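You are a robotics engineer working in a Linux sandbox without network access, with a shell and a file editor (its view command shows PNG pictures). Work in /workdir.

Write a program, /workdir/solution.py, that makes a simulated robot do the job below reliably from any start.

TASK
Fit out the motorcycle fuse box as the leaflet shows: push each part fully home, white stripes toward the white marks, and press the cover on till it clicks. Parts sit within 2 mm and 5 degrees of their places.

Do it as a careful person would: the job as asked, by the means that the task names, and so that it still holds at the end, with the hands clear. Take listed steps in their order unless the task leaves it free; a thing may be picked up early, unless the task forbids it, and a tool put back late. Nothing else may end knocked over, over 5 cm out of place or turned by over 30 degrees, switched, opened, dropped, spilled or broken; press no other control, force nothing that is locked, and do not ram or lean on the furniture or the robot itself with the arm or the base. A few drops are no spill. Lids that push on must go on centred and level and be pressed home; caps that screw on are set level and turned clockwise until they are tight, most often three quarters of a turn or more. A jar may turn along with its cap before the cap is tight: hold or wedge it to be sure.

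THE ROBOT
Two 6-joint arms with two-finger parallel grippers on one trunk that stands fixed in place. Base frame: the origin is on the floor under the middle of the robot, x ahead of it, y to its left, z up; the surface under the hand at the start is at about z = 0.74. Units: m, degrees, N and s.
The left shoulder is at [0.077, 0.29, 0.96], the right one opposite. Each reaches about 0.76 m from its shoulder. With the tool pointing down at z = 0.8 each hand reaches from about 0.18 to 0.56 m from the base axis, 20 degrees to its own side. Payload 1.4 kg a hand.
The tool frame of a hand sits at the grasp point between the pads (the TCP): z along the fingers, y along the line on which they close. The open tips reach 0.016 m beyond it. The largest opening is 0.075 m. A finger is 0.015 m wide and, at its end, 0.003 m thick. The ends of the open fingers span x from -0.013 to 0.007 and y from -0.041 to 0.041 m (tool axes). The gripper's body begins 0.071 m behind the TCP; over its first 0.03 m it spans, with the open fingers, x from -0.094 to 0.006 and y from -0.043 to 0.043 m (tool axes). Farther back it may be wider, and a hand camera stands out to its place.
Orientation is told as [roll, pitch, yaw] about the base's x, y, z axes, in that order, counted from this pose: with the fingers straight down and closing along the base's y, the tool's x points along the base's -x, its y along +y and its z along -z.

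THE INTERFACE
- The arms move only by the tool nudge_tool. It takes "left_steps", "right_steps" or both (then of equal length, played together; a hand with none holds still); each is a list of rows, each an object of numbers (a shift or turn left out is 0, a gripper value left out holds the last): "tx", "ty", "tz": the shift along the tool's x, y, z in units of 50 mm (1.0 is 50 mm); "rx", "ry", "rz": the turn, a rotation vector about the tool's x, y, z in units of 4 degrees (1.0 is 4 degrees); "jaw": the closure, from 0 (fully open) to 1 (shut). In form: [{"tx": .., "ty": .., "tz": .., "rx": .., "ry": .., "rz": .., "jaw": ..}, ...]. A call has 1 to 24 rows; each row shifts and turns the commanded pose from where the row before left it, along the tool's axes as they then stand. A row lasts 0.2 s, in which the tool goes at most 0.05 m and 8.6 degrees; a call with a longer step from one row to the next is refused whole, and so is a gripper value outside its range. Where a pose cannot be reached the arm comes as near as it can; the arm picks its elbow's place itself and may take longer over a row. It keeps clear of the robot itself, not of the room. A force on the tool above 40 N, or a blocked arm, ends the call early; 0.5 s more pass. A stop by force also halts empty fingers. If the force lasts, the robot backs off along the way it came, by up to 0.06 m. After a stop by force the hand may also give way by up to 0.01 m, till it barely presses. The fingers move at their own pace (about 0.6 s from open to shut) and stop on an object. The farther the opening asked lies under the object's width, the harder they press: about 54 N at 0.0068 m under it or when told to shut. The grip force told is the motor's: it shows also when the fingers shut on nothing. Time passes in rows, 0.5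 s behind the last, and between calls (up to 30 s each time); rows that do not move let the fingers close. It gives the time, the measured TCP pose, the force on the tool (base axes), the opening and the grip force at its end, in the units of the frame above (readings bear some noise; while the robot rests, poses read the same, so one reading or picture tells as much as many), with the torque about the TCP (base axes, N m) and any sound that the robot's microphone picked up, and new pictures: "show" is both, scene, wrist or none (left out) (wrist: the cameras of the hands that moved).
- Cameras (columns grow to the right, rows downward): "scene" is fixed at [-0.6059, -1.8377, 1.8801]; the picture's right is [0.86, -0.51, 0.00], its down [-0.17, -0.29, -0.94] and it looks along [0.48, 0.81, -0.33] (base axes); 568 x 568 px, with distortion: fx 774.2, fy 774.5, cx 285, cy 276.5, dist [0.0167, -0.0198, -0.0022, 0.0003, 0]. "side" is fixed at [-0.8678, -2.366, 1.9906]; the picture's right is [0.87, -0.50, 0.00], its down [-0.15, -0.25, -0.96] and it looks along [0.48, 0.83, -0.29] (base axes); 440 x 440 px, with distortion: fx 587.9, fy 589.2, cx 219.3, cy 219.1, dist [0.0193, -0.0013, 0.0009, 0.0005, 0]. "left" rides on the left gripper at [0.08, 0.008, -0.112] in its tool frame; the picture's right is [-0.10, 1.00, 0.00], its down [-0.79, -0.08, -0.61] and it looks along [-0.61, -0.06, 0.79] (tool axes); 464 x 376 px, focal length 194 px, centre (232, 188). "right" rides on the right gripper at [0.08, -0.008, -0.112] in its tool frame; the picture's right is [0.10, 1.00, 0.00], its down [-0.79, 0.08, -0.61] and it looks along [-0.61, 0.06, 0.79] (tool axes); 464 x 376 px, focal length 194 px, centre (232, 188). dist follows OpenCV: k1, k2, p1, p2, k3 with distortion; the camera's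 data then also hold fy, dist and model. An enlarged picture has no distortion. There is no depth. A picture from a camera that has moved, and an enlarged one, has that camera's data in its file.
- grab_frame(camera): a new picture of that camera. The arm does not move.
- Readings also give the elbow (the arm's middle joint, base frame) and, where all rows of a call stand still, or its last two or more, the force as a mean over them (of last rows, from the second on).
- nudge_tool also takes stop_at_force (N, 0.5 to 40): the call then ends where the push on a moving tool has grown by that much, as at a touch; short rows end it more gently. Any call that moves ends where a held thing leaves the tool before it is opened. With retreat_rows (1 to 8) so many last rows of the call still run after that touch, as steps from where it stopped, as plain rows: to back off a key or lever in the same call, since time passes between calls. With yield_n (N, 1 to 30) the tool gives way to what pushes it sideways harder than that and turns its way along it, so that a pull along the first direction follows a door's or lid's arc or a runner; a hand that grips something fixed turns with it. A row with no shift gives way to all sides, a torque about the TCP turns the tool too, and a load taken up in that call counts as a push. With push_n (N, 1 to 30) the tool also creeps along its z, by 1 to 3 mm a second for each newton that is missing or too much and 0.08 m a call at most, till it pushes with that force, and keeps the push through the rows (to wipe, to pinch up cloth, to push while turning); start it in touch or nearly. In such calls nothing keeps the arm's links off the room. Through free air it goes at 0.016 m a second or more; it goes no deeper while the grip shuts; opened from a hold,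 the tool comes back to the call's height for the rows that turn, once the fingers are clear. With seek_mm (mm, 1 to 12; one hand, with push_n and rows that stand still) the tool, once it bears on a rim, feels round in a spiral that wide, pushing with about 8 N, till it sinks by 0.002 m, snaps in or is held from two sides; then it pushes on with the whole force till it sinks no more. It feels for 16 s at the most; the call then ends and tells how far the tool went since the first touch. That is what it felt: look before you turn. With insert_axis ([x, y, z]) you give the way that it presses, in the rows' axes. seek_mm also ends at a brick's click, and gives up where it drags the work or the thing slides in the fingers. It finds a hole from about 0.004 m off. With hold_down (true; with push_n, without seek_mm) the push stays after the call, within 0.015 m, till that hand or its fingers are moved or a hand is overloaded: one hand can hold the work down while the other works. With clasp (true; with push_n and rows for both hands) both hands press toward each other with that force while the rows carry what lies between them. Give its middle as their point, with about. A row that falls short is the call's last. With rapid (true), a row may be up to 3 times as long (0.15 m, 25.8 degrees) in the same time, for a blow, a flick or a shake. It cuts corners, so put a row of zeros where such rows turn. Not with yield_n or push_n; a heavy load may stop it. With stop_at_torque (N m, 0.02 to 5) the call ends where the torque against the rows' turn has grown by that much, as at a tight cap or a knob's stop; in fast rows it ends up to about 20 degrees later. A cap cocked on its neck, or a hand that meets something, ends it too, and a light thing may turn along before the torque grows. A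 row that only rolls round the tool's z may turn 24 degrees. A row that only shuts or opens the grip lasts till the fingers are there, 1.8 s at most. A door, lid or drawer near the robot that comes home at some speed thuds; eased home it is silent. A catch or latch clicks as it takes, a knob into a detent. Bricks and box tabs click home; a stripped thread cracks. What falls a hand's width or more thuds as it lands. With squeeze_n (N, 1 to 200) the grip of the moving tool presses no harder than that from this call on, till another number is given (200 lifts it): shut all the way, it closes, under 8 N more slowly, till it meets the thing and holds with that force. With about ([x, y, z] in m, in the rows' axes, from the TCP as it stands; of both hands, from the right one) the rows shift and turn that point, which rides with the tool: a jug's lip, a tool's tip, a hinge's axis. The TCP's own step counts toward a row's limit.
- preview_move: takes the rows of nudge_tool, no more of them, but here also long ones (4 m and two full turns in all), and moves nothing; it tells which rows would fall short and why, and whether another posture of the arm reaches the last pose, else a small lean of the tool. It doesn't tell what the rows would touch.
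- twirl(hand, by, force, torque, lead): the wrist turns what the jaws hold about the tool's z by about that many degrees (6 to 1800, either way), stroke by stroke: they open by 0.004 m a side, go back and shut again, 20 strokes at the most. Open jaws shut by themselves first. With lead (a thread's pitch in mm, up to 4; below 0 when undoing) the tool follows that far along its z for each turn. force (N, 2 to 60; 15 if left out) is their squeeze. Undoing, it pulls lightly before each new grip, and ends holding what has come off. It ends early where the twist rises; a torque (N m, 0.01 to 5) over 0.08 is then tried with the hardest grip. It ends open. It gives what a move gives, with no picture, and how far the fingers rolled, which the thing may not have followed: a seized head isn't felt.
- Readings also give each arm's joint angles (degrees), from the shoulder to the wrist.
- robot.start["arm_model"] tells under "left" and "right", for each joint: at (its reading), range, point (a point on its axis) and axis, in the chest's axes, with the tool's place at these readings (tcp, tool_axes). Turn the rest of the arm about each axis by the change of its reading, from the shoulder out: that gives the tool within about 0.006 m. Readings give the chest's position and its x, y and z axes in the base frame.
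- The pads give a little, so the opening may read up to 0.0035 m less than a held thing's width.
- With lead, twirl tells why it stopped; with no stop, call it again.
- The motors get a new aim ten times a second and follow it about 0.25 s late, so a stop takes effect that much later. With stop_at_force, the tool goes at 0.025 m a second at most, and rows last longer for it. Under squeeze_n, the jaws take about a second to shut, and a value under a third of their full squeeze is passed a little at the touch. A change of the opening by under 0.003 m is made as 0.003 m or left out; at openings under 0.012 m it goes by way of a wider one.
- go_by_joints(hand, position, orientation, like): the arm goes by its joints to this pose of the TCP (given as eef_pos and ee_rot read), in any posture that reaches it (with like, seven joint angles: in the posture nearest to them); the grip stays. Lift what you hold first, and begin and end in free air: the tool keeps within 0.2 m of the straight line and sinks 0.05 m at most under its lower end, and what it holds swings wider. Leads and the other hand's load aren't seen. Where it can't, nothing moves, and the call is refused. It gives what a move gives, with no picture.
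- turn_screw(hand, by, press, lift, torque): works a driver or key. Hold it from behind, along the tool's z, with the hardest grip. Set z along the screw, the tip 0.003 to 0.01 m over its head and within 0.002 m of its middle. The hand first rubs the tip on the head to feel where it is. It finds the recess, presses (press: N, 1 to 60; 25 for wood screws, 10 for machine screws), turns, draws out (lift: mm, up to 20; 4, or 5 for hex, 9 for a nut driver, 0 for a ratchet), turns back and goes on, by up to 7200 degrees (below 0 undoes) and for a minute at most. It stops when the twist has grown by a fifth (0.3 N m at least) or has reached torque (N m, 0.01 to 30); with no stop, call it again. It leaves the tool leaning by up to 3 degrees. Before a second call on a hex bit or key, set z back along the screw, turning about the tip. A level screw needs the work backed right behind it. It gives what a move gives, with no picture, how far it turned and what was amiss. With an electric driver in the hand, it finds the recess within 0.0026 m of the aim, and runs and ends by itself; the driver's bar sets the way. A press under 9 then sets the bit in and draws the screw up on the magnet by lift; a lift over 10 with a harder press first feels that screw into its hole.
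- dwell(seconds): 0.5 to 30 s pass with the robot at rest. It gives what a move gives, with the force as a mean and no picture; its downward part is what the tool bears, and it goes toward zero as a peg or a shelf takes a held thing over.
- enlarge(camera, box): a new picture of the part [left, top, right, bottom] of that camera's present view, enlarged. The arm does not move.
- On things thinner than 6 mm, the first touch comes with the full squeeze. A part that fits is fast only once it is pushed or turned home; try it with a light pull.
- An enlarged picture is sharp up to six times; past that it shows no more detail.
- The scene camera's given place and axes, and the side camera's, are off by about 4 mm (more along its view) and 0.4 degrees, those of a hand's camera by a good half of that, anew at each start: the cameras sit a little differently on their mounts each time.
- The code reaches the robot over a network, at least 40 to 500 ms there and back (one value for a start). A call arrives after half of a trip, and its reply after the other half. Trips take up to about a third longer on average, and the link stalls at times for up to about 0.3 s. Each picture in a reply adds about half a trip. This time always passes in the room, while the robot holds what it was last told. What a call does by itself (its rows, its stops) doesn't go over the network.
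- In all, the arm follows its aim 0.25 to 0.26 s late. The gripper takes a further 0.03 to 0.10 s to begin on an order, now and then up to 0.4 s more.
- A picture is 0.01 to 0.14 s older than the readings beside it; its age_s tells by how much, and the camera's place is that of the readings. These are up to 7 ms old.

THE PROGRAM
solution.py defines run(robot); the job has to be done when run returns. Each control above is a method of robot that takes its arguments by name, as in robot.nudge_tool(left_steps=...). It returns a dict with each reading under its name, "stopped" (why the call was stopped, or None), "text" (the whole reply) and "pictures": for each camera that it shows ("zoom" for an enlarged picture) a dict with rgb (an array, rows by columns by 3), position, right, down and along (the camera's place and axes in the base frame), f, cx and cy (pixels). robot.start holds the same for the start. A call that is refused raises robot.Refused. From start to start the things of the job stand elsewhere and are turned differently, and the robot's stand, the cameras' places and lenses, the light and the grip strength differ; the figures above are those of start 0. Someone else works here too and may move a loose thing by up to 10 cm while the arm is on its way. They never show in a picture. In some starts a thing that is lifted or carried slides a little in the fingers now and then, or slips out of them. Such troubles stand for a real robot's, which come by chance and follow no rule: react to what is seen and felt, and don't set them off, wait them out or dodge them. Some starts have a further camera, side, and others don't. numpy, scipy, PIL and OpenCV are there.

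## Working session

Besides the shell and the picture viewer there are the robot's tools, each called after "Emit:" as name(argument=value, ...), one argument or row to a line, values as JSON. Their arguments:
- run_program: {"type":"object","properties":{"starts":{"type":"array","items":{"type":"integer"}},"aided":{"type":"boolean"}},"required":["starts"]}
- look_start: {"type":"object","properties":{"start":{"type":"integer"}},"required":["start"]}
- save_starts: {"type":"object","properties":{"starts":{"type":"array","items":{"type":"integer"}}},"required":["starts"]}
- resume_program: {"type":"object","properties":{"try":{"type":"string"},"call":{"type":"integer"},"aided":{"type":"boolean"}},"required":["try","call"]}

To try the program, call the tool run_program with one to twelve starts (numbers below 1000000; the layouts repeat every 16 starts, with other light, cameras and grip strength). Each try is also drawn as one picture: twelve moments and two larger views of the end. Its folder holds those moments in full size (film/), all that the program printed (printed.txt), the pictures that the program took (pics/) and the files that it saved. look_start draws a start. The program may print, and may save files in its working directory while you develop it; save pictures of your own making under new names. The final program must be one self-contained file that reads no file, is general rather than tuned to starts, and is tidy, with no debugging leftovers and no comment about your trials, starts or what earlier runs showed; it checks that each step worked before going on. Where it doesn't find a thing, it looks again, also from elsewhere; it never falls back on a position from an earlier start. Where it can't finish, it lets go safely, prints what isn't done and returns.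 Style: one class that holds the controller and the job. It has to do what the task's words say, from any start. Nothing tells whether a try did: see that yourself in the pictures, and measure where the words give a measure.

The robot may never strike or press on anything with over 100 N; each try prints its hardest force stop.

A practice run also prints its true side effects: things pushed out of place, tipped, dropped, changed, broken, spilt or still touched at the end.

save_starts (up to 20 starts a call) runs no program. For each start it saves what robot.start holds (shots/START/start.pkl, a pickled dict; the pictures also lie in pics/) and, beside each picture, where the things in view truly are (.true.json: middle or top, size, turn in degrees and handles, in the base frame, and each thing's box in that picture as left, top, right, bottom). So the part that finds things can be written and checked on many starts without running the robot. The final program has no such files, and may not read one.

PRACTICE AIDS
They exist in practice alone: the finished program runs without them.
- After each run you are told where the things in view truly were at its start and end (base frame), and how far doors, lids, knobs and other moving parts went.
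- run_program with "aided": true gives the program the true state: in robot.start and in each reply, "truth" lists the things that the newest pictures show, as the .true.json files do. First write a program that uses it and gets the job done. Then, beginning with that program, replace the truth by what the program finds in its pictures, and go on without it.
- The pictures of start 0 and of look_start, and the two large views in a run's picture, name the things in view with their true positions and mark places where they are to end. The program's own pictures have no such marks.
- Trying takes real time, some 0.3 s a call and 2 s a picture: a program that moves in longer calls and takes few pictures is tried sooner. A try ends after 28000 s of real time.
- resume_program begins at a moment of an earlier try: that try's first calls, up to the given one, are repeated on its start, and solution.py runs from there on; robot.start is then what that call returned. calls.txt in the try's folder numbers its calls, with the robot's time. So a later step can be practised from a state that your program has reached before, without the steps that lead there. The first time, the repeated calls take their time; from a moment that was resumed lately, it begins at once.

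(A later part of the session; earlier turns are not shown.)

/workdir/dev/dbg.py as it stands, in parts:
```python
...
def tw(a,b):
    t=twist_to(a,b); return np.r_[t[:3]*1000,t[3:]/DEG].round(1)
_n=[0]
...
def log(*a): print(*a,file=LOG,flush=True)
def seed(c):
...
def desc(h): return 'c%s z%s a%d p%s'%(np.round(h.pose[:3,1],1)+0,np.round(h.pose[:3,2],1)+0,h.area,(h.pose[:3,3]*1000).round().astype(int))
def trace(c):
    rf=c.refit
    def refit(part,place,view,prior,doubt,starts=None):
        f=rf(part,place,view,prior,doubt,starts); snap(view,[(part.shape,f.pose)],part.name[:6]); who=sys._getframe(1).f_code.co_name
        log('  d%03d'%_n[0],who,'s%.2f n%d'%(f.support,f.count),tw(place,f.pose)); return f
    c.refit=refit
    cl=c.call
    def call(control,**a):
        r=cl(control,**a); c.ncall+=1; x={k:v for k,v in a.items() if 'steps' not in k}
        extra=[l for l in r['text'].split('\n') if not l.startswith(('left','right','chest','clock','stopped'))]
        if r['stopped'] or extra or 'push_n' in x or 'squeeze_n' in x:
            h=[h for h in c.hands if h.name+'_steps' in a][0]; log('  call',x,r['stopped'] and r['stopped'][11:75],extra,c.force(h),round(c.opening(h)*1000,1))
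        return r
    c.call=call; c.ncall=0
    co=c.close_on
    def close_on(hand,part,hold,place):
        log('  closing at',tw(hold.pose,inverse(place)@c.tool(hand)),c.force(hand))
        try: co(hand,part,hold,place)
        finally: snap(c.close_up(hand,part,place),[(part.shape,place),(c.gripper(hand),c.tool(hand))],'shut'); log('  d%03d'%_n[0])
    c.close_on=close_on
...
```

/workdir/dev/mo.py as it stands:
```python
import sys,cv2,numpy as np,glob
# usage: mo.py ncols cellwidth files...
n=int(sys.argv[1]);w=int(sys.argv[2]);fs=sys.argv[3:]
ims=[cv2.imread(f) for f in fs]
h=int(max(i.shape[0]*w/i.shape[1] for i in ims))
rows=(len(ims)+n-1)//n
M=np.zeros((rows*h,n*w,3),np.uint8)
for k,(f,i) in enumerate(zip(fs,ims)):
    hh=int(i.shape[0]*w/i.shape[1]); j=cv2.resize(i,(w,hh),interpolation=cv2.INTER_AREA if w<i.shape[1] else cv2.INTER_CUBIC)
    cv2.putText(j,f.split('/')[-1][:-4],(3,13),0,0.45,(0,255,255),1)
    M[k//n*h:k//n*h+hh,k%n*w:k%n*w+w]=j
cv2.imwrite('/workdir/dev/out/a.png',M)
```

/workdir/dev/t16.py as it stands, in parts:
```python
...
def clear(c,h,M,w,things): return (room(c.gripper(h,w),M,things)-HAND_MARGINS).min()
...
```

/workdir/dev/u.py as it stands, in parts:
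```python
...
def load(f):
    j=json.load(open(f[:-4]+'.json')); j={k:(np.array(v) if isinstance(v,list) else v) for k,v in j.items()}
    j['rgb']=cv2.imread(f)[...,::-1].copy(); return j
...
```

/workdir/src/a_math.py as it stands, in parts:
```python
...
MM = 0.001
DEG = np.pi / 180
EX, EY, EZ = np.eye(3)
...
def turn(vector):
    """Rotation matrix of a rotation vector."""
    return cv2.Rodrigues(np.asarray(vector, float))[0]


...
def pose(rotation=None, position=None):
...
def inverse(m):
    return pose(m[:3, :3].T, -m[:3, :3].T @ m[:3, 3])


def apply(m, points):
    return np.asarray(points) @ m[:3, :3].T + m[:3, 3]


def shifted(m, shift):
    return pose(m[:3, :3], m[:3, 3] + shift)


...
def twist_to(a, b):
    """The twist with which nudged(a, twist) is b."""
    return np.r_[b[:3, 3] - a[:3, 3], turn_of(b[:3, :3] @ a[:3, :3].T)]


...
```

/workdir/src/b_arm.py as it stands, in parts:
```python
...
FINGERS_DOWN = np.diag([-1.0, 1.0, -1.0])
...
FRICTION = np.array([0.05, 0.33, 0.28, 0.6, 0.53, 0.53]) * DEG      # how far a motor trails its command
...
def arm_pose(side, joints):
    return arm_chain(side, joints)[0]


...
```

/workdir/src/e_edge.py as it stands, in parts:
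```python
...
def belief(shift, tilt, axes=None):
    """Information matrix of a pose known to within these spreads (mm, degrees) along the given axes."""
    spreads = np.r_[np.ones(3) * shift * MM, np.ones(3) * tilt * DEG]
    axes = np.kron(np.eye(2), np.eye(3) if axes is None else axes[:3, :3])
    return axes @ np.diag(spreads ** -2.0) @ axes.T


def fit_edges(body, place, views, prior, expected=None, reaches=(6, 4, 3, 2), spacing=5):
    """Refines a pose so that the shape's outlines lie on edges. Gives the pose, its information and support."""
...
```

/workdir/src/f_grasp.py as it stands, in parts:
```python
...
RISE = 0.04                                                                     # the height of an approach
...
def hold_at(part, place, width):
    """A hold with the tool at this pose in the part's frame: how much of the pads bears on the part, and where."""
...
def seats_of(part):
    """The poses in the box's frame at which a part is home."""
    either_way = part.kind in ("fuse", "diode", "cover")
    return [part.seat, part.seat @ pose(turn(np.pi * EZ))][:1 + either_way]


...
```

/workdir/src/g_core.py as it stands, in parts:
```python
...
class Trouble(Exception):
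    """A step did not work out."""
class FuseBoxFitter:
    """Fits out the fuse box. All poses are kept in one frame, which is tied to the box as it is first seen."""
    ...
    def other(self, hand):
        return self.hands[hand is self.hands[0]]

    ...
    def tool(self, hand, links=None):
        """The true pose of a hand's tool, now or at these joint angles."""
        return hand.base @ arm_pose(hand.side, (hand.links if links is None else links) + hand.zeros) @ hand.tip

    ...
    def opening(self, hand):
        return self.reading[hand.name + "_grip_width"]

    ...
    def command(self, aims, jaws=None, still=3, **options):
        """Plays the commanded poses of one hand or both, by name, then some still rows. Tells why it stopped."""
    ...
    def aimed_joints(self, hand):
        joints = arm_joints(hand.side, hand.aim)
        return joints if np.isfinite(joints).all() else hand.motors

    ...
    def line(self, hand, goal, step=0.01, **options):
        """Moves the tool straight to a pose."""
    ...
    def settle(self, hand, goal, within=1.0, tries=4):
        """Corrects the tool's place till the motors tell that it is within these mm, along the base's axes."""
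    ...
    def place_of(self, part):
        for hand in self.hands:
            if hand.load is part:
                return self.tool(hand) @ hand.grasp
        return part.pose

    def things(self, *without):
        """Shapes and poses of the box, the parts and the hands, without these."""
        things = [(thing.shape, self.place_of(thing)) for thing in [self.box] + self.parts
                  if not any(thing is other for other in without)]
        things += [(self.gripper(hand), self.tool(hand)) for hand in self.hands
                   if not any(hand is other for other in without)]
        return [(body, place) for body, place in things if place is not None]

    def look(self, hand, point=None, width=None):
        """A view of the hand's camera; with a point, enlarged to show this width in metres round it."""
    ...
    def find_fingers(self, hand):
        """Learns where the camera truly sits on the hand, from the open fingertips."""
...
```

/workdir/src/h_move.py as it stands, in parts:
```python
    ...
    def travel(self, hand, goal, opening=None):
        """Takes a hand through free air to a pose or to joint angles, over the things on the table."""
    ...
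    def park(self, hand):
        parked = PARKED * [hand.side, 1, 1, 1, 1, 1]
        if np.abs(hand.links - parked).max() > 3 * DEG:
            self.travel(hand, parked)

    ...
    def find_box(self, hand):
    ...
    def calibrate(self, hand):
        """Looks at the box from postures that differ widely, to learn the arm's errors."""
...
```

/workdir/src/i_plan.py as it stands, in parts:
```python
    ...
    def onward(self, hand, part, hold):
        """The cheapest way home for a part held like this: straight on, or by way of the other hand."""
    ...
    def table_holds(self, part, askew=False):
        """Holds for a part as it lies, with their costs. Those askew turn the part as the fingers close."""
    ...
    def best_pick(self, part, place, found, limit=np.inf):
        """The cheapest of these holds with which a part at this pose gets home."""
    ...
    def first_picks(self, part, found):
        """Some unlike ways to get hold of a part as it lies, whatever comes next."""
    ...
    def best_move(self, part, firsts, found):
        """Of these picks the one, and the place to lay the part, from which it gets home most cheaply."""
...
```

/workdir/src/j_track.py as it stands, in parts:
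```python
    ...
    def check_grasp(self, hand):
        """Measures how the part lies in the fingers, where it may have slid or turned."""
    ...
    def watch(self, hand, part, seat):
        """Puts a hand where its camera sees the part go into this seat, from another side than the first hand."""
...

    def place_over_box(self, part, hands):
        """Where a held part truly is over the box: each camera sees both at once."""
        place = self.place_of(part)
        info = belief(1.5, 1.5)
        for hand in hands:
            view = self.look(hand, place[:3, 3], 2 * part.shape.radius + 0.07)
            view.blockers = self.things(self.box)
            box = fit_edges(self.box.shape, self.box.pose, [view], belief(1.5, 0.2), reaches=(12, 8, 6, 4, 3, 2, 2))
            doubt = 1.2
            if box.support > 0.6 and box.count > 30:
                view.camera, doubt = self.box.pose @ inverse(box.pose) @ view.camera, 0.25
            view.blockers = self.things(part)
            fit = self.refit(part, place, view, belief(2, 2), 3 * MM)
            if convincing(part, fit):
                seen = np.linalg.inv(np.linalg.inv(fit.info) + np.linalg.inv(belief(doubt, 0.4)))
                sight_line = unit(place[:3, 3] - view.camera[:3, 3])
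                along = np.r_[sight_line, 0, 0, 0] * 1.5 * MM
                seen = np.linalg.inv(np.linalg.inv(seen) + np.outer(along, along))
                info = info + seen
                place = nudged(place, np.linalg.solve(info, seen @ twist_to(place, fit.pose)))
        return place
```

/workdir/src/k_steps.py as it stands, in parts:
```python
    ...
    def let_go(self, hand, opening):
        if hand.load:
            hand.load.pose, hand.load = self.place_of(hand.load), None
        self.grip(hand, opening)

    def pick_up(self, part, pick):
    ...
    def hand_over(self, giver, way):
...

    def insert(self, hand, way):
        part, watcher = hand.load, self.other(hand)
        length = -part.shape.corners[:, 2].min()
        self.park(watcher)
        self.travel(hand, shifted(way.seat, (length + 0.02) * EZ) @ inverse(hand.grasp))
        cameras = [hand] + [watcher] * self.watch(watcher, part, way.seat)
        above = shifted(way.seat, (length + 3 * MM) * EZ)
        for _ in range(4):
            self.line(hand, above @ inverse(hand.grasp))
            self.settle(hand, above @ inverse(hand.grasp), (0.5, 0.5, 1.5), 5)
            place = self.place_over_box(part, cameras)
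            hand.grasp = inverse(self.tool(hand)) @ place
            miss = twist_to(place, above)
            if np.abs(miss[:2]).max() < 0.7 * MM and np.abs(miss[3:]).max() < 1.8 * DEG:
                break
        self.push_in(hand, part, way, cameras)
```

```bash
cd /workdir && python3 - <<'E'
s=open('src/k_steps.py').read()
i=s.index('    def insert(self, hand, way):')
s=s[:i]+'''    def lay_down(self, hand, place, opening):
        goal = place @ inverse(hand.grasp)
        self.travel(hand, shifted(goal, RISE * EZ))
        self.line(hand, shifted(goal, 8 * MM * EZ), stop_at_force=10)
        self.line(hand, shifted(goal, -2 * MM * EZ), 0.002, stop_at_force=6)
        self.let_go(hand, opening)
        self.line(hand, shifted(self.tool(hand), RISE * EZ))

    def snapped(self):
        return any("snap" in sound or "click" in sound for sound in self.heard)

    def push(self, hand, most):
        """Pushes down harder and harder till something snaps home, then eases off."""
        for force in range(14, most + 1, 4):
            if self.snapped() or self.bear(hand, force):
                break
        for _ in range(3):
            if self.force(hand)[2] > 6:
                self.bear(hand, 2)

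    def aim_over(self, hand, above, cameras):
        """Brings a held part to this pose over the box, by eye."""
        self.line(hand, above @ inverse(hand.grasp))
        for _ in range(5):
            self.settle(hand, above @ inverse(hand.grasp), (0.5, 0.5, 1.5), 5)
            place = self.place_over_box(hand.load, cameras)
            hand.grasp = inverse(self.tool(hand)) @ place
            miss = twist_to(place, above)
            if np.abs(miss[:2]).max() < 0.7 * MM and np.abs(miss[3:]).max() < 1.8 * DEG:
                break

    def insert(self, hand, way):
        part, watcher = hand.load, self.other(hand)
        self.park(watcher)
        self.travel(hand, shifted(way.seat, (part.length + 0.02) * EZ) @ inverse(hand.grasp))
        cameras = [hand] + [watcher] * self.watch(watcher, part, way.seat)
        self.heard.clear()
        for _ in range(4):
            self.aim_over(hand, shifted(way.seat, (part.length + 2.5 * MM) * EZ), cameras)
            self.line(hand, shifted(self.tool(hand), -(part.length + 2.5 * MM) * EZ), 0.002, stop_at_force=9)
            height = self.place_over_box(part, cameras, 6 * MM)[2, 3] - way.seat[2, 3]
            if self.snapped() or height < part.length - 1.5 * MM:
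                break
        else:
            self.line(hand, shifted(self.tool(hand), RISE * EZ))
            raise Trouble("the blades did not enter")
        self.push(hand, 34)
        self.let_go(hand, way.opening)
        self.line(hand, shifted(self.tool(hand), RISE * EZ))
        part.pose = way.seat
        part.pose = self.place_over_box(part, cameras, 6 * MM)
        part.home = self.snapped()
'''
open('src/k_steps.py','w').write(s)
s=open('src/j_track.py').read()
s=s.replace('''    def place_over_box(self, part, hands):
        """Where a held part truly is over the box: each camera sees both at once."""
        place = self.place_of(part)
        info = belief(1.5, 1.5)
''','''    def place_over_box(self, part, hands, leeway=0.0):
        """Where a part truly is over the box, if up to leeway higher than thought: a camera sees both at once."""
        place = self.place_of(part)
        spread = (1.5, 1.5, 1.5 + leeway / MM)
        info = belief(spread, 1.5)
''')
s=s.replace('''            fit = self.refit(part, place, view, belief(2, 2), 3 * MM)
''','''            starts = [shifted(place, rise * EZ) for rise in np.arange(0, leeway + MM, 3 * MM)]
            fit = self.refit(part, place, view, belief(spread, 2), 3 * MM, starts)
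''')
open('src/j_track.py','w').write(s)
E
cat > dev/e12.py <<'E'
def run(robot):
    c=FuseBoxFitter(robot); trace(c)
    for h in c.hands: c.park(h); c.find_fingers(h)
    c.find_box(c.hands[0])
    for h in c.hands: c.calibrate(h); c.park(h)
    seed(c)
    for p in c.parts[:-1]:
        try:
            if p.pose is None: continue
            F=c.table_holds(p); b=c.best_pick(p,p.pose,F)
            if not b or b.cost>4:
                f=c.first_picks(p,F); m=f and c.best_move(p,f,F)
                if m and (not b or m.cost<b.cost+1):
                    log('== MOVE',p.name,m.pick.hand.name,desc(m.pick.hold)); c.pick_up(p,m.pick); c.check_grasp(m.pick.hand); c.lay_down(m.pick.hand,m.place,m.opening)
                    b=c.best_pick(p,p.pose,F)
            if not b: log('== skip',p.name); continue
            log('==',p.name,b.hand.name,desc(b.hold),round(b.cost,1)); c.pick_up(p,b); h=b.hand
            for k in range(3):
                c.check_grasp(h); hold=hold_at(p,inverse(h.grasp),h.width); way=c.onward(h,p,hold); log('held',desc(hold),round(way.cost,1))
                if not np.isfinite(way.cost): raise Trouble('no way')
                if way.take is None: c.insert(h,way); log('HOME' if p.home else 'NOT HOME',tw(way.seat,p.pose)); print(p.name,p.home); break
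                log('take',desc(way.take)); c.hand_over(h,way); h=c.other(h)
        except Trouble as e:
            log('TROUBLE',e); print(p.name,e)
            for h in c.hands:
                if h.load: c.travel(h,pose(FINGERS_DOWN,(0.3,0.35*h.side,0.80))); c.let_go(h,0.075); p.pose=None
            for h in c.hands: c.line(h,shifted(c.tool(h),0.03*EZ))
            for h in c.hands: c.park(h)
E
python3 - <<'E'
s=open('/workdir/dev/dbg.py').read()
s=s.replace("log('  d%03d'%_n[0],who,","log('  d%03d'%_n[0],who[:7],")
s=s.replace("""log('  call',x,r['stopped'] and r['stopped'][11:75],extra,c.force(h),round(c.opening(h)*1000,1))""","""log('  call',*['%s=%s'%(k[:7],v) for k,v in x.items()],(r['stopped'] or '')[11:70].replace(' hand)',')').replace('the force on the tool','F')[:32],[e for e in extra if 'stopped' not in e] or '',c.force(h),round(c.opening(h)*1000,1))""")
s=s.replace("    co=c.close_on\n","""    be=c.bear
    def bear(hand,force):
        r=be(hand,force); log('  bear',force,c.force(hand),hand.load and tw(c.box.pose@hand.load.seat,c.place_of(hand.load))[:5]); return r
    c.bear=bear
    pb=c.place_over_box
    def place_over_box(part,*a):
        r=pb(part,*a); log('  over',min((tw(c.box.pose@s,r) for s in seats_of(part)),key=lambda t:abs(t[5]))); return r
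    c.place_over_box=place_over_box
    co=c.close_on
""")
open('/workdir/dev/dbg.py','w').write(s)
E
./mk dev/dbg.py dev/e12.py
```

```text
(no output)
```

Emit:
run_program(
  starts=[6],
  aided=true,
)

```text
start 6: the program ran to its end; ended at 1253 s after 687 calls; force stops 0; side effects: none; picture: runs/017_start6/film.png
truly, at the start (base frame, m): red blade fuse middle [0.368, 0.273, 0.742], turned 74.0 degrees; green blade fuse middle [0.418, 0.151, 0.742], turned -67.0 degrees; blue blade fuse middle [0.417, 0.037, 0.742], turned 89.0 degrees; orange blade fuse middle [0.656, 0.168, 0.742], turned 66.0 degrees; yellow blade fuse middle [0.487, 0.314, 0.742], turned 163.0 degrees; purple blade fuse middle [0.641, 0.1, 0.742], turned 51.0 degrees; black relay middle [0.372, -0.279, 0.754], turned -149.0 degrees; black relay middle [0.727, -0.274, 0.754], turned -38.0 degrees; black relay middle [0.493, -0.234, 0.754], turned -65.0 degrees; flasher can middle [0.695, 0.07, 0.755], turned 86.0 degrees; ignition module middle [0.541, -0.215, 0.754], turned 112.0 degrees; brown diode middle [0.527, 0.098, 0.746], turned -169.0 degrees; clear fuse cover middle [0.322, -0.076, 0.752], turned 43.0 degrees; fuse holder middle [0.535, 0.21, 0.748], turned -90.0 degrees; relay holder middle [0.545, -0.35, 0.748], turned -90.0 degrees
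truly, at the end (base frame, m): 
ignition module True
diode the part is not where it was
start relay True
fan relay False
flasher the part is not where it was
red fuse True
green fuse no way
blue fuse the blades did not enter
yellow fuse the blades did not enter
```

```bash
cd /workdir; ls runs | tail -3; wc -l runs/017*/trace.txt; grep -v "place_o s" runs/017*/trace.txt | cut -c1-150 | head -150
```

```text
015_start0
016_start6
017_start6
673 runs/017_start6/trace.txt
== ignition module right c[ 0. -1.  0.] z[-1.   0.   0.2] a216 p[13  0 13] 3.1
  d001 track s0.86 n283 [ 1.  -3.  -0.4  3.7 -0.2  0.3]
  d002 track s0.88 n272 [-1.5  1.6 -1.  -0.1 -0.2  0.1]
  closing at [-0.3 -0.1  0.6  0.1 -0.1  0.2] [-0.25 -0.2   0.86]
  call squeeze=200   [ 0.17 -0.28  2.79] 53.2
  d003
  d004 check_g s0.90 n243 [ 0.6  0.3  1.6 -0.4  0.5 -0. ]
held c[ 0. -1.  0.] z[-1.   0.   0.3] a265 p[11  0 12] 2.9
take c[0. 1. 0.] z[ 0.8  0.  -0.7] a157 p[-4  0 44]
  d005 check_g s0.80 n242 [-0.8  0.4  0.   0.2 -0.3 -0.1]
  d006 track s0.87 n274 [ 1.5  1.9  3.5 -0.3  0.3  0.1]
  d007 track s0.84 n272 [-1.3 -1.2 -0.  -0.   0.  -0.2]
  closing at [ 1.1  0.3  0.2 -0.6  0.3  0.1] [ 1.2  -0.65 -1.88]
  call squeeze=200   [0.64 0.38 0.38] 53.2
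  d008
  d009 check_g s0.78 n275 [-1.2  0.1  0.3  0.1 -0.3  0.1]
held c[0. 1. 0.] z[ 0.8  0.  -0.7] a172 p[-4  1 44] 1.4
  over [-0.7  0.   8.9 -0.3 -0.6  0.1]
  over [ 1.2 -1.2 14.  -0.7 -0.4  0.1]
  over [-1.   0.  10.8 -0.5 -0.5  0.1]
  over [-1.1  0.  10.1  0.  -0.1  0.3]
  over [-1.2 -0.  10.1  0.  -0.   0.3]
  call stop_at=9 row 7 (left): F changed by as mu  [ 1.6 -3.7  2.1] 53.2
  over [ 0.1 -0.1  6.9  0.1 -0.4  0. ]
  bear 14 [-3.91  2.49 12.66] [-0.8 -1.4  3.3  0.  -0. ]
  bear 18 [-6.    2.53 18.95] [-1.2  0.4 -1.1  0.4 -0.1]
  call  ['heard: snap'] [-5.41  3.07 21.19] 53.2
  bear 22 [-5.41  3.07 21.19] [-2.3  0.9 -5.7  0.7  0.3]
  bear 2 [ 3.13 -1.93  0.96] [-0.5 -0.2  0.3  0.4 -0.4]
  over [0.3 0.  0.4 0.2 0.2 0. ]
HOME [0.3 0.  0.4 0.2 0.2 0. ]
== diode left c[0. 1. 0.] z[-0.9  0.  -0.5] a28 p[18  0  7] 3.2
  d024 track s0.96 n129 [-0.6  0.4  0.1 -0.  -0.2  0.1]
  d025 track s0.97 n125 [-0.8  0.1 -1.5  0.5  0.4 -0.1]
  closing at [-2.  -0.6 -0.2 -0.   0.1  0.3] [ 1.65 -0.3  -0.28]
  call squeeze=200   [ 0.58  0.13 -0.05] 18.9
  d026
  d027 check_g s0.83 n98 [-1.2 -1.3  1.3  0.3 -0.6  0.2]
held c[0. 1. 0.] z[-0.9  0.  -0.5] a68 p[15  2  8] 3.1
take c[0. 1. 0.] z[ 0.6  0.  -0.8] a32 p[-10   0  26]
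  d028 check_g s0.95 n98 [-1.2  0.6 -1.   0.3 -0.4  0.5]
  d029 track s0.46 n145 [-1.3 -2.  -0.5  0.8  0.1  1.2]
TROUBLE the part is not where it was
== start relay right c[-1.  0.  0.] z[0.  1.  0.2] a237 p[  0 -12   3] 2.2
  d030 track s0.92 n263 [-1.8 -1.8 -1.6 -0.2  0.1 -0.4]
  d031 track s0.89 n269 [ 0.3  0.3  0.   0.1 -0.5 -0. ]
  closing at [-0.5  0.7 -1.  -0.1 -0.2  0.2] [-0.11  0.18  1.02]
  call squeeze=200   [0.15 0.71 5.06] 26.9
  d032
  d033 check_g s0.83 n194 [ 0.9  0.7  0.9 -0.2 -0.4 -0.1]
held c[-1.  0.  0.] z[0.  1.  0.2] a229 p[  0 -10   1] 2.0
take c[0. 1. 0.] z[ 0.6  0.  -0.8] a114 p[-4  0 31]
  d034 check_g s0.72 n194 [-1.   0.1 -0.4 -0.   0.2 -0. ]
  d035 track s0.70 n181 [ 2.   2.9 -0.2 -0.5 -0.1  0.8]
  d036 track s0.74 n185 [-2.1 -1.9 -0.6  0.   0.1 -0.3]
  closing at [-0.6 -1.  -0.4 -0.3 -0.1 -0.1] [ 2.49 -0.86 -0.71]
  call squeeze=200   [ 0.61 -0.36 -0.31] 26.9
  d037
  d038 check_g s0.81 n223 [ 1.4  0.2  0.2  0.1 -0.  -0.1]
held c[0. 1. 0.] z[ 0.6  0.  -0.8] a143 p[-5  0 30] 0.6
  over [-3.4  2.3 11.1  0.5 -0.1 -0.6]
  over [ 1.5 -0.7 16.6  0.1 -0.1  0.1]
  over [ 0.1 -0.1  9.5  0.4 -0.1  0. ]
  call stop_at=9 row 6 (left): F changed by as mu  [-2.5  3.  -3. ] 26.9
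  over [ 0.2 -0.   6.   0.5 -0.2  0.1]
  bear 14 [-1.93  0.27 19.22] [-0.8  1.4  0.   0.8  0.3]
  bear 18 [-2.93  1.6  16.11] [-1.   1.6  0.1  0.9  0.4]
  call  ['heard: snap'] [-1.52  0.85 20.78] 26.9
  bear 22 [-1.52  0.85 20.78] [-2.9  2.7 -4.7  1.2  0.8]
  bear 2 [ 1.97 -0.31 -1.53] [0.3 0.5 0.3 0.8 0.2]
  over [ 0.1 -0.   0.3  0.6  0.2  0.2]
HOME [ 0.1 -0.   0.3  0.6  0.2  0.2]
== skip lights relay
== fan relay right c[1. 0. 0.] z[ 0.   0.7 -0.8] a474 p[ 0 -2 13] 1.7
  d049 track s0.79 n182 [-0.5 -0.4 -1.  -0.2  0.1 -1.5]
  d050 track s0.89 n155 [ 1.  -0.2  0.6 -0.3 -0.4  0.8]
  call stop_at=5 row 5 (right): F changed by as m  [-2.3  0.3  2.1] 42.0
  closing at [-2.8 -1.  -1.  -1.   0.   0.7] [-2.3  0.3  2.1]
  call squeeze=200   [-0.32  0.22  0.48] 27.3
  d051
  d052 check_g s0.87 n131 [ 0.5 -0.3  0.6 -0.3 -0.7  0.1]
held c[1. 0. 0.] z[ 0.   0.6 -0.8] a475 p[ 0 -2 12] 1.0
  over [-1.5 -0.2 13.6  0.8 -0.3  0.3]
  over [ 1.   0.2 13.3  1.1 -0.8  0.6]
  over [ 0.4  0.9 11.8  1.1  0.2  0.2]
  over [ 5.4 -1.  16.1  0.  -2.   0.3]
  over [ 0.4  0.7 12.4 -0.3  1.1 -0.3]
  call stop_at=9 row 9 (right): F changed by as m  [-1.54 -3.28  7.7 ] 26.9
  over [ 0.2  0.   7.6  2.7  1.5 -0.8]
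  bear 14 [-2.34 -0.23  6.97] [-1.6  0.8  4.2  1.9  1.5]
  bear 18 [ 1.15 -0.56 20.25] [-3.3 -0.  -1.5  1.6  1.6]
  bear 22 [ 0.18 -0.02 21.42] [-3.2 -0.8 -2.2  1.6  1.7]
  bear 26 [-0.49 -0.49 24.7 ] [-4.5 -1.4 -4.7  1.4  2. ]
  bear 30 [-1.56 -0.69 27.79] [-5.7 -1.9 -7.8  1.1  2.3]
  call row 7 (right): the arm was block ['stops so far: 1'] [-4.01 -0.67 32.89] 26.9
  bear 34 [-4.01 -0.67 32.89] [-2.6  0.8  0.2  3.1  1.2]
  call  ['stops so far: 1'] [ 2.53 -0.94 -3.14] 26.9
  bear 2 [ 2.53 -0.94 -3.14] [-1.4 25.4 69.4 19.7  0.1]
  call  ['stops so far: 1'] [ 3.97 -0.21 -1.23] 42.0
  call  ['stops so far: 1'] [ 0.55 -0.19 -0.95] 42.0
  over [0. 0. 0. 0. 0. 0.]
NOT HOME [0. 0. 0. 0. 0. 0.]
== MOVE flasher left c[ 0.9 -0.4  0. ] z[ 0.3  0.6 -0.8] a349 p[ 0 -1 33]
  call  ['stops so far: 1'] [ 1.14 -1.14  0.8 ] 42.0
  call  ['stops so far: 1'] [-0.58  0.26  0.87] 44.1
  d067 track s0.68 n195 [ 3.1  1.7 -2.   1.9  0.3 -0.9]
  call  ['stops so far: 1'] [-4.34  1.88  0.96] 44.1
  d068 track s0.70 n169 [-1.4  0.   1.  -0.3 -1.3  0.2]
  call  ['stops so far: 1'] [ 2.97 -1.56  0.86] 44.1
  call  ['stops so far: 1'] [ 2.74 -1.11 -1.5 ] 44.1
  call  ['stops so far: 1'] [ 0.27 -0.01 -1.29] 44.1
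  call stop_at=5 row 4 (left): F changed by as mu ['stops so far: 1'] [0.6 0.5 3.6] 43.7
  closing at [-1.5 -3.3  0.9  0.1  0.  -0.3] [0.6 0.5 3.6]
  call squeeze=200  ['stops so far: 1'] [-0.99  0.31  1.  ] 28.3
  d069
  call  ['stops so far: 1'] [ 1.59 -0.67 -1.64] 28.3
  d070 check_g s0.89 n110 [ 2.4 -0.2  5.1  0.2 -0.1 -0.2]
  call  ['stops so far: 1'] [ 0.11 -1.12 -1.42] 28.3
  call stop_at=10  ['stops so far: 1'] [0.19 1.63 0.64] 28.3
  call stop_at=6 row 7 (left): F changed by as mu ['stops so far: 1'] [-1.1  0.   1.1] 28.3
  call  ['stops so far: 1'] [0.06 0.06 0.42] 44.4
  call  ['stops so far: 1'] [ 0.55 -0.03 -1.22] 44.4
== flasher left c[ 0.9 -0.4  0. ] z[0.4 0.9 0. ] a468 p[-1 -1 11] 1.4
  call  ['stops so far: 1'] [-1.92  0.88  0.44] 44.4
  d071 track s0.62 n225 [ 0.5 -3.1 -2.5  0.4  0.2 -0.3]
  call  ['stops so far: 1'] [-0.66  0.61  0.68] 44.4
  d072 track s0.71 n225 [ 0.4  0.7  0.2 -0.1  0.1  0.1]
  call  ['stops so far: 1'] [-0.58  0.47  0.88] 44.4
  call  ['stops so far: 1'] [ 0.32 -0.29  0.77] 44.4
  call stop_at=5 row 5 (left): F changed by as mu ['stops so far: 1'] [-1.4  0.4 -0.1] 44.4
  closing at [-1.7 -0.7 -0.9 -0.1 -0.1  0.4] [-1.4  0.4 -0.1]
  call squeeze=200  ['stops so far: 1'] [-1.34  1.    0.59] 28.7
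  d073
  call  ['stops so far: 1'] [ 0.22  0.1  -1.3 ] 28.7
  d074 check_g s0.72 n179 [ 0.7 -0.2  0.4 -0.   0.1 -1.9]
held c[ 0.9 -0.4  0. ] z[0.4 0.9 0. ] a462 p[-1 -2 10] 1.3
take c[0.5 0.9 0. ] z[ 0.4 -0.2 -0.9] a284 p[-2  1 31]
  call  ['stops so far: 1'] [-1.91  0.51 -0.09] 28.7
  d075 check_g s0.77 n176 [ 0.  -0.3 -0.2  0.2  0.4 -0.3]
  call  ['stops so far: 1'] [ 0.2 -0.5  2. ] 39.2
  call  ['stops so far: 1'] [-0.33  0.15  1.04] 39.2
  d076 track s0.74 n116 [ 2.2  2.3  3.1  1.9  0.6 -1.7]
  call  ['stops so far: 1'] [-2.89 -7.38  2.44] 38.8
  d077 track s0.30 n108 [-0.9  1.   1.2  1.3 -2.1 -1.3]
TROUBLE the part is not where it was
  call  ['stops so far: 1'] [ 1.53  0.3  -1.09] 28.7
  call  ['stops so far: 1'] [ 1.17 -0.09 -1.  ] 74.9
  call  ['stops so far: 1'] [ 0.2  -0.19 -1.21] 74.9
  call  ['stops so far: 1'] [-0.16  0.05 -1.47] 39.2
  call  ['stops so far: 1'] [ 0.06  0.3  -0.64] 74.9
```

```bash
cd /workdir && grep -v "place_o s" runs/017*/trace.txt | grep -v "^  call  \['stops so far: [0-9]*'\]" | sed "s/\['stops so far: .'\]//" | cut -c1-130 | awk '/== red fuse|== MOVE red/{f=1} f' | head -120
```

```text
== red fuse left c[-1.  0.  0.] z[ 0. -1.  0.] a24 p[ 0 14 -1] 2.9
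  d078 track s0.91 n145 [-2.3  2.1 -0.6 -0.5  0.6 -0.3]
  d079 track s0.87 n146 [ 0.2 -0.5  0.3 -0.1  0.2 -0. ]
  call stop_at=5 row 6 (left): F changed by as mu  [-0.2  0.   3. ] 33.6
  closing at [ 0.1 -0.4  0.5 -0.1 -0.5  0.2] [-0.2  0.   3. ]
  call squeeze=200   [-0.1  -0.03  0.33] 17.5
  d080
  d081 check_g s0.89 n129 [ 0.7 -1.1  1.   0.1 -0.3  0.1]
held c[-1.  0.  0.] z[ 0. -1.  0.] a30 p[-1 12 -1] 2.1
take c[0. 1. 0.] z[ 0.4  0.  -0.9] a70 p[-4  0 21]
  d082 check_g s0.88 n128 [-1.  -0.7 -0.5  0.1  0.1 -0.2]
  d083 track s0.88 n71 [ 1.7 -0.9  2.1 -1.7  0.2  0.4]
  d084 track s0.83 n56 [-1.   1.9  0.   0.9 -0.6  0. ]
  call stop_at=10   [-2.16 -6.21  3.54] 15.0
  closing at [ 0.  -0.1 -1.   0.3 -0.1  0.3] [-0.46 -0.04  0.85]
  call squeeze=200   [-1.05 -0.74  1.36] 4.6
  d085
  d086 check_g s0.85 n52 [-0.4  1.6 -0.8 -0.2  0.6  1.1]
held c[0. 1. 0.] z[ 0.4  0.  -0.9] a60 p[-4  0 22] 0.8
  over [ 1.2  0.1  7.4  0.2 -0.8  1.2]
  over [-0.6  0.2  7.5  0.   0.3 -0.1]
  call stop_at=9 row 4 (right): F changed by as m  [-3.  -2.3 -1.4] 4.6
  over [-0.5  0.3  5.4  0.1  0.2  0.1]
  over [-3.3 -1.7  7.2 -0.2  0.7 -0. ]
  over [-0.2  0.2  7.  -0.2 -0.   0.2]
  call stop_at=9 row 5 (right): F changed by as m  [-1.1 -1.3  2.4] 4.6
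  over [-0.1  0.3  5.9 -0.  -0.   0.3]
  over [-1.1 -1.2 12.6  0.2  0.3  0. ]
  over [-0.  -0.6  9.1  0.5  0.4  0.2]
  call stop_at=9 row 6 (right): F changed by as m  [-2.6 -0.6  1.7] 4.6
  over [-0.   0.2  5.3  0.8  0.2 -0.1]
  bear 14 [-1.35 -0.8  14.14] [-0.8 -0.5  2.2  0.5  0.6]
  bear 18 [-2.59 -1.4  18.77] [-1.3 -0.7  0.9  0.5  0.7]
  call  ['heard: snap', 'stops so far: 1'] [-0.76 -0.59 20.7 ] 4.6
  bear 22 [-0.76 -0.59 20.7 ] [-2.8 -1.7 -3.3  0.3  0.9]
  bear 2 [ 3.28  1.8  -0.06] [-0.9 -0.6 -0.   0.5  0.5]
  over [ 0.1  0.1  0.3  1.2  0.2 -0.1]
HOME [ 0.1  0.1  0.3  1.2  0.2 -0.1]
== green fuse left c[-1.  0.  0.] z[ 0. -1.  0.] a24 p[ 0 14 -1] 2.9
  d107 track s0.89 n146 [-2.9  0.7 -0.4  1.3  0.8  0. ]
  d108 track s0.90 n144 [-0.  -0.2 -0.3  0.3  0.  -0.1]
  call stop_at=5 row 5 (left): F changed by as mu  [ 0.4 -0.4  2.9] 33.3
  closing at [ 1.9  0.7  1.6 -0.7  0.1  0.4] [ 0.4 -0.4  2.9]
  call squeeze=200   [ 0.58 -0.24  2.04] 17.5
  d109
  d110 check_g s0.87 n118 [-0.8 -0.7  0.7 -0.5 -0.5  0. ]
held c[-1.  0.  0.] z[ 0. -1.  0.] a34 p[-1 13  1] 2.3
take c[0. 1. 0.] z[ 0.4  0.  -0.9] a70 p[-4  0 21]
  d111 check_g s0.87 n118 [-0.   1.9 -0.   0.1 -0.2 -0. ]
  d112 track s0.74 n66 [ 1.2 -0.5  2.2  2.1 -0.8 -0.2]
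  d113 track s0.76 n61 [-0.5  1.5  0.6  1.8 -0.7 -0.6]
  call stop_at=10   [-2.12 -5.2   3.04] 15.4
  closing at [-0.   0.3 -0.4  0.1 -0.1  0.1] [ 1.62  0.75 -1.35]
  call squeeze=200   [ 1.13  0.88 -0.34] 4.6
  d114
  d115 check_g s0.50 n53 [-0.3  1.4 -0.5 -0.6 -0.2  1.6]
  d116 check_g s0.71 n42 [ 10.8   6.1  -5.3  -5.6 -10.4 -15.3]
held c[0.1 1.  0. ] z[ 0.  0. -1.] a0 p[-5  0 33] inf
TROUBLE no way
== blue fuse right c[-1.  0.  0.] z[ 0.  -1.  -0.1] a23 p[ 0 14  1] 3.6
  d117 track s0.87 n143 [-0.3 -1.2  0.4 -1.   0.  -0.5]
  d118 track s0.82 n136 [-1.5  1.4  0.6 -0.2  0.   0.4]
  call stop_at=5 row 5 (right): F changed by as m  [-2.8 -3.5  0.6] 33.6
  closing at [ 0.5  2.  -2.1  0.1  0.1  0.1] [-2.8 -3.5  0.6]
  call squeeze=200   [-2.77 -2.76  1.02] 17.5
  d119
  d120 check_g s0.88 n119 [-1.3  1.2  1.  -0.2  0.1 -0.1]
held c[-1.  0.  0.] z[ 0.  -1.  -0.1] a12 p[ 1 15  0] 2.2
take c[ 0. -1.  0.] z[-0.6  0.  -0.8] a61 p[ 5  0 21]
  d121 check_g s0.87 n122 [-0.8 -1.5 -0.6 -0.7 -0.8  0.1]
  d122 track s0.84 n66 [-0.1 -0.7 -0.9  0.2 -0.6 -0.8]
  d123 track s0.86 n59 [-0.5 -1.2 -0.9  0.7  1.4  0.6]
  call stop_at=10   [-2.65  2.77  4.27] 15.4
  closing at [-0.1 -3.9  0.1 -1.3 -0.   0.5] [ 1.25 -1.04 -0.7 ]
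  call squeeze=200   [0.56 0.   0.4 ] 4.6
  d124
  d125 check_g s0.77 n71 [ 0.3  1.5  0.6 -0.3 -0.2 -0.5]
held c[ 0. -1.  0.] z[-0.6  0.  -0.8] a78 p[ 6  1 20] 1.0
  over [ 0.9 -0.3  6.7  0.4 -0.3  0.2]
  over [ 0.7 -1.9 12.1  0.2 -0.9  0.1]
  over [ 2.5 -2.8 10.5  0.2 -1.   0. ]
  over [-1.   1.9  8.4  0.8 -0.5  0.1]
  over [-0.3 -0.1  7.7  0.1 -0.7  0.2]
  call stop_at=9 row 5 (left): F changed by as mu  [-1.6  0.   1.7] 4.6
  over [ 0.3 -0.3  5.5  1.6 -1.8 -0.1]
  over [-2.   2.   9.   0.6  1.1 -0.2]
  over [-1.2 -0.3  7.5  0.4  1.2 -0.3]
  over [-0.8  0.3 10.6 -0.1  0.3 -0.2]
  over [-0.3 -0.   8.3  0.1  0.2 -0.1]
  call stop_at=9 row 6 (left): F changed by as mu  [-2.4  1.5  2.8] 4.6
  over [ 0.5 -0.2  5.3  1.  -0.9 -0.2]
  over [ 0.7 -0.2  7.8 -0.7  0.7  0.3]
  over [-2.6  1.7  8.4 -0.4  0.4  0.1]
  over [-0.7 -0.5  9.7 -0.4  0.1  0.1]
  over [ 0.1 -1.9  9.8 -0.6  0.1  0.3]
  over [ 0.1 -0.2  9.6 -0.1 -0.   0. ]
  call stop_at=9 row 6 (left): F changed by as mu  [-1.4  0.5  3.7] 4.6
  over [-0.4 -0.   5.7 -0.2 -0.5  0.3]
  over [-1.7  0.4  9.5 -0.2  0.4  0.1]
  over [ 0.1 -0.2  8.3  0.   0.4  0.2]
  call stop_at=9 row 5 (left): F changed by as mu  [-2.1  2.5 -2.3] 4.6
  over [ 0.6 -0.1  5.4 -0.  -0.1  0.2]
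TROUBLE the blades did not enter
== skip orange fuse
== MOVE yellow fuse left c[1. 0. 0.] z[ 0. -1.  0.] a45 p[ 0 14  6]
  d166 track s0.95 n155 [-2.5  4.2  0.4  0.  -0.7  0. ]
  d167 track s0.94 n154 [ 0.1 -1.4  0.1  0.1 -0.3 -0.2]
  call stop_at=5   [1.62 0.11 0.78] 33.3
  closing at [-0.9 -0.8 -3.5  1.  -0.6 -0.5] [1.62 0.11 0.78]
  call squeeze=200   [1.47 0.13 0.23] 17.5
  d168
  d169 check_g s0.96 n107 [ 0.4 -0.5  0.  -0.4 -1.2  0.4]
  call stop_at=10   [-0.55  0.77  0.89] 17.5
  call stop_at=6   [-1.83  1.04  6.03] 17.5
== yellow fuse left c[-1.  0.  0.] z[ 0. -1.  0.] a31 p[ 0 14  1] 3.0
  d170 track s0.91 n146 [-0.7 -0.5  0.1 -1.5  0.9  0.1]
  d171 track s0.90 n145 [-0.6  0.4 -0.6 -0.1  0.3  0. ]
  call stop_at=5 row 6 (left): F changed by as mu  [-0.3 -0.1  2. ] 33.3
  closing at [-2.  -0.6  0.5 -0.4 -0.2 -0.1] [-0.3 -0.1  2. ]
  call squeeze=200   [-1.17  0.85  0.36] 17.5
```

```bash
cd /workdir && R=runs/017_start6; python3 dev/mo.py 4 400 $R/d028* $R/d029* $R/d063* $R/d064* $R/d075* $R/d076* $R/d077* $R/d066*
```

```text
(no output)
```

View /workdir/dev/out/a.png

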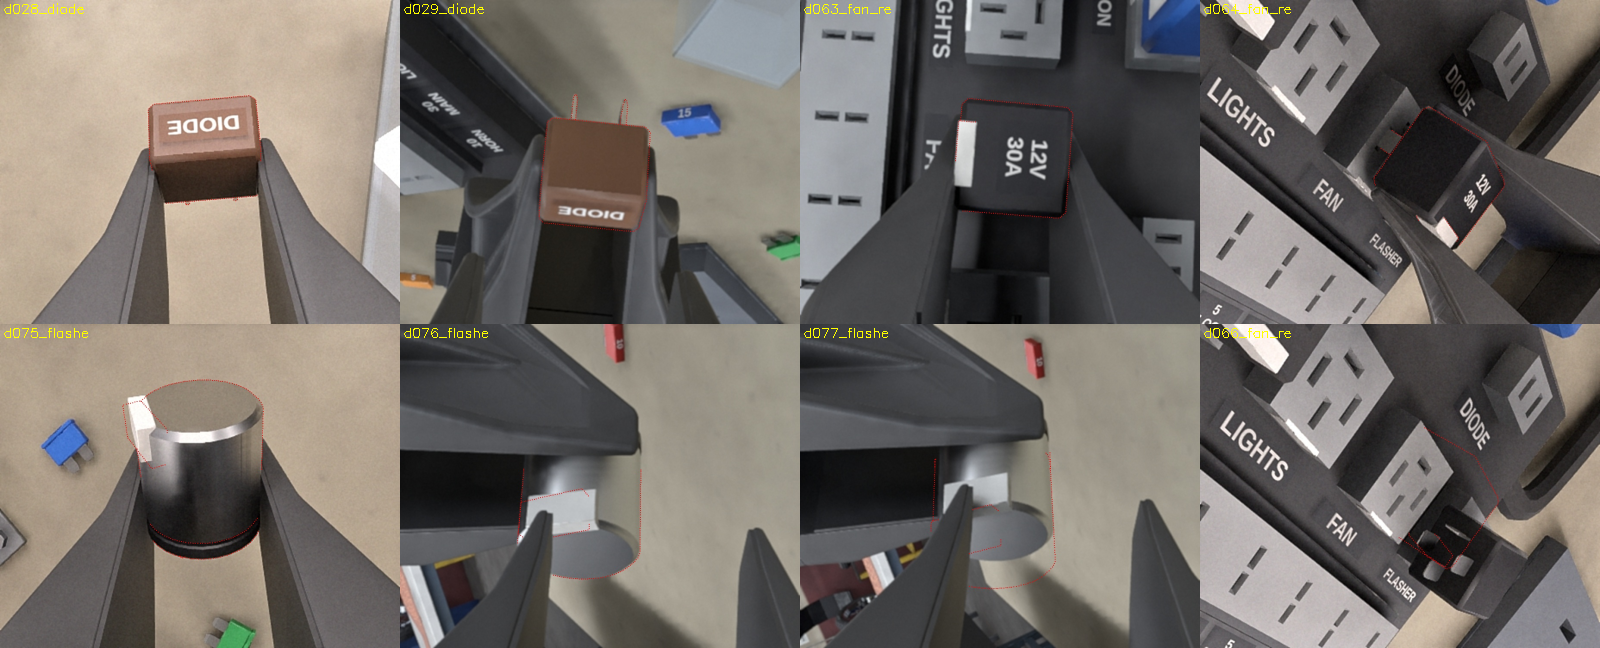

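```bash
cd /workdir && R=runs/017_start6; ls $R | grep -v "^d[0-9]"; wc $R/calls.txt; sed -n 255,262p $R/calls.txt | cut -c1-330; ls $R/pics | wc -l; ls $R/pics | head -5; grep -n "blocked" $R/calls.txt | cut -c1-400
```

```text
calls.txt
film
film.png
pics
printed.txt
solution.py
trace.txt
  687  2748 15137 runs/017_start6/calls.txt
255 504.4 s enlarge
256 508.9 s nudge_tool
257 511.8 s nudge_tool
258 514.0 s nudge_tool
259 515.4 s nudge_tool
260 517.8 s nudge_tool
261 521.0 s nudge_tool
262 521.2 s enlarge
448
000_left.json
000_left.png
000_right.json
000_right.png
000_scene.json
```

```bash
cd /workdir && ls dev; grep -l -i "dither" dev/*.py; for f in dev/e7.py dev/e8.py dev/e9.py; do echo "--- $f"; head -c 1500 $f; done
```

```text
ba.py
base.py
boxm.py
dbg.py
e1.py
e10.py
e11.py
e12.py
e2.py
e3.py
e4.py
e5.py
e6.py
e7.py
e8.py
e9.py
kin.py
mo.py
mock.py
mont.py
out
partm.py
t1.py
t10.py
t11.py
t12.py
t13.py
t14.py
t15.py
t16.py
t17.py
t18.py
t19.py
t2.py
t20.py
t21.py
t22.py
t3.py
t4.py
t5.py
t6.py
t7.py
t8.py
t9.py
u.py
--- dev/e7.py
def run(robot):
    c=FuseBoxFitter(robot); t0=time.time()
    la=c.learn_arm
    def learn(h,seen):
        before=tw(c.box.pose,seen.pose); la(h,seen); print(h.name,'box',round(seen.support,2),round(seen.count),before,'->',tw(c.tool(h),h.sightings[-1][1]))
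    c.learn_arm=learn
    for h in c.hands:
        c.park(h); ok=c.find_fingers(h); print(h.name,'fingers',ok,tw(h.mount,h.eye))
    c.find_box(c.hands[0]); print(c.box.pose[:3,3]*1000,turn_of(c.box.pose)/DEG)
    for h in c.hands:
        c.calibrate(h); print(h.errors[:3]*1000,h.errors[3:]/DEG,c.reading['clock'],time.time()-t0); c.park(h)
    h=c.hands[1]
    try: print(robot.preview_move(right_steps=[{'tz':0.1}])['text'])
    except Exception as e: print(e)
    mid=apply(c.box.pose,(0,0,0.03))
    M=pose(turn(-45*DEG*EY)@FINGERS_DOWN,apply(c.box.pose,(-0.05,-0.02,0.12))); c.travel(h,M); rng=np.random.default_rng(0)
    for k in range(8):
        M=shifted(M,rng.normal(0,0.002,3)); e=[]
        for i in range(3): c.line(h,M); e.append(tw(c.tool(h),M))
        v=c.look(h,mid,0.2); v.blockers=c.things(c.box); f=fit_edges(c.box.shape,c.box.pose,[v],belief(3,1),reaches=(8,6,4,3,2,2))
        print(*e,'| true',tw(c.box.pose@inverse(f.pose)@c.tool(h),M),round(f.support,2))
    snap(v,[(c.box.shape,f.pose)],'box')
--- dev/e8.py
def run(robot):
    c=FuseBoxFitter(robot); t0=time.time(); log=dict(sight=[],servo=[])
    la=c.learn_arm
    def learn(h,seen):
        log['sight'].append(dict(side=h.side,links=h.links,motors=h.motors,eye=h.eye,mount=h.mount,boxcam=inverse(c.tool(h)@h.eye)@seen.pose,info=seen.info,cam=c.tool(h)@h.eye,support=seen.support)); la(h,seen)
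    c.learn_arm=learn
    for h in c.hands:
        c.park(h); ok=c.find_fingers(h)
    c.find_box(c.hands[0]); rng=np.random.default_rng(0)
    mid=apply(c.box.pose,(0,0,0.03))
    for h in c.hands:
        c.calibrate(h)
        for k in range(14):
            P=c.viewpoints(h,mid,(0.18,0.22,0.3)); P=P[P[:,2,3]>TABLE+0.09]
            try:
                c.go_to_first(h,P[rng.permutation(len(P))],0.075); c.sight_box(h,c.look(h,mid,0.28),0.012)
            except Trouble as e: print(e)
        c.park(h)
    h=c.hands[1]
    M=pose(turn(-45*DEG*EY)@FINGERS_DOWN,apply(c.box.pose,(-0.05,-0.02,0.12))); c.travel(h,M)
    q0=arm_joints(h.side,h.aim); q=q0.copy()
    for k in range(60):
        q=q0+0.6*(q-q0)+rng.normal(0,1,6)*FRICTION.clip(0.1*DEG)*(1.2 if k%20<10 else 0.6)
        c.command({h.name:[arm_pose(h.side,q)]},still=3); m1=h.motors
        if k%5==0: c.call('dwell',seconds=1.0)
        log['servo'].append((q,m1,h.motors))
    c.park(h)
    pickle.dump(log,open('log.pkl','wb'))
    # meeting test
    L,R=c.hands; P=np.array([0.42,0,0.9])
    zl=unit([0.6,-0.7,-0.3]); zr=unit([0.6,0.7,-0.3])
    Ml=pose(frame(np.cross(zl,EZ)*-1,zl),P);--- dev/e9.py
def run(robot):
    c=FuseBoxFitter(robot); h=c.hands[1]; rng=np.random.default_rng(0)
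    for k in c.hands: c.park(k)
    M0=pose(turn(-45*DEG*EY)@FINGERS_DOWN,(0.62,-0.05,0.9))
    c.travel(h,M0); log=[]
    for rows,still in ((1,3),(4,3),(1,8)):
        for ax in (2,0):
            out=[]
            for s in (1,1,1,1,-1,-1,-1,-1,3,-3,3,-3,0,0):
                p=arm_pose(h.side,h.motors)[:3,3]; d=np.eye(3)[ax]*s*MM
                c.command({h.name:[shifted(h.aim,d*(k+1)/rows) for k in range(rows)]},still=still)
                m=(arm_pose(h.side,h.motors)[:3,3]-p)/MM; out.append(m); log.append((arm_joints(h.side,h.aim),h.motors))
            out=np.array(out); print(rows,still,'xyz'[ax],'x',out[:,0].round(1),'\n      z',out[:,2].round(1))
    pickle.dump(log,open('log.pkl','wb'))
```

```bash
cd /workdir && cat > dev/e13.py <<'E'
def run(robot):
    c=FuseBoxFitter(robot); rng=np.random.default_rng(0); D=[]
    for k in c.hands: c.park(k)
    c.find_fingers(c.hands[1]); c.find_box(c.hands[1]); h=c.hands[1]; c.calibrate(h)
    mid=apply(c.box.pose,(0,0,0.03))
    for M in (pose(turn(-40*DEG*EY)@FINGERS_DOWN,apply(c.box.pose,(-0.02,-0.02,0.11))),):
        c.travel(h,M); q0=c.aimed_joints(h)
        for name,amps,rep in (('none',[0]*4,1),('fast3',np.linspace(3,0.5,18),1),('fast2',np.linspace(2,0.5,10),1),('slow',np.linspace(1.8,0.5,10),2),('slow6',np.linspace(1.6,0.6,6),2)):
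            E=[];T=[]
            for k in range(8):
                q=q0+rng.normal(0,0.6*DEG,6)
                aims=[arm_pose(h.side,q)]+[arm_pose(h.side,q+FRICTION.clip(0.12*DEG)*a*(-1)**i*np.array([1,1,-1,1,1,1])) for i,a in enumerate(amps) for _ in range(rep)]+[arm_pose(h.side,q)]
                c.command({h.name:aims},still=2); E.append((h.motors-q)/DEG)
                t=c.tool(h,h.motors); v=c.look(h,mid,0.2); v.blockers=c.things(c.box); v.camera=t@h.eye; f=fit_edges(c.box.shape,c.box.pose,[v],belief(3,1),reaches=(8,6,4,3,2,2))
                true=c.box.pose@inverse(f.pose)@t; T.append(np.r_[tw(c.tool(h,q),t)[:3],tw(t,true)[:3],tw(c.tool(h,q),true)[:3]])
            E=np.array(E);T=np.array(T); print(name,'mean',E.mean(0),'sd',E.std(0),'\n   motor-cmd',T.std(0)[:3],'true-motor',T.std(0)[3:6],'true-cmd',T.std(0)[6:])
        for j in range(6):
            out=[]
            for s in (2,-2):
                for a in (0.5,1): c.command({h.name:[arm_pose(h.side,q0+np.eye(6)[j]*s*a*DEG*(k+1)/3) for k in range(3)]}); out.append((c.aimed_joints(h)-h.motors)[j]/DEG)
            print(j,np.array(out))
    print(c.reading['text'])
E
./mk dev/dbg.py dev/e13.py
```

```text
(no output)
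```

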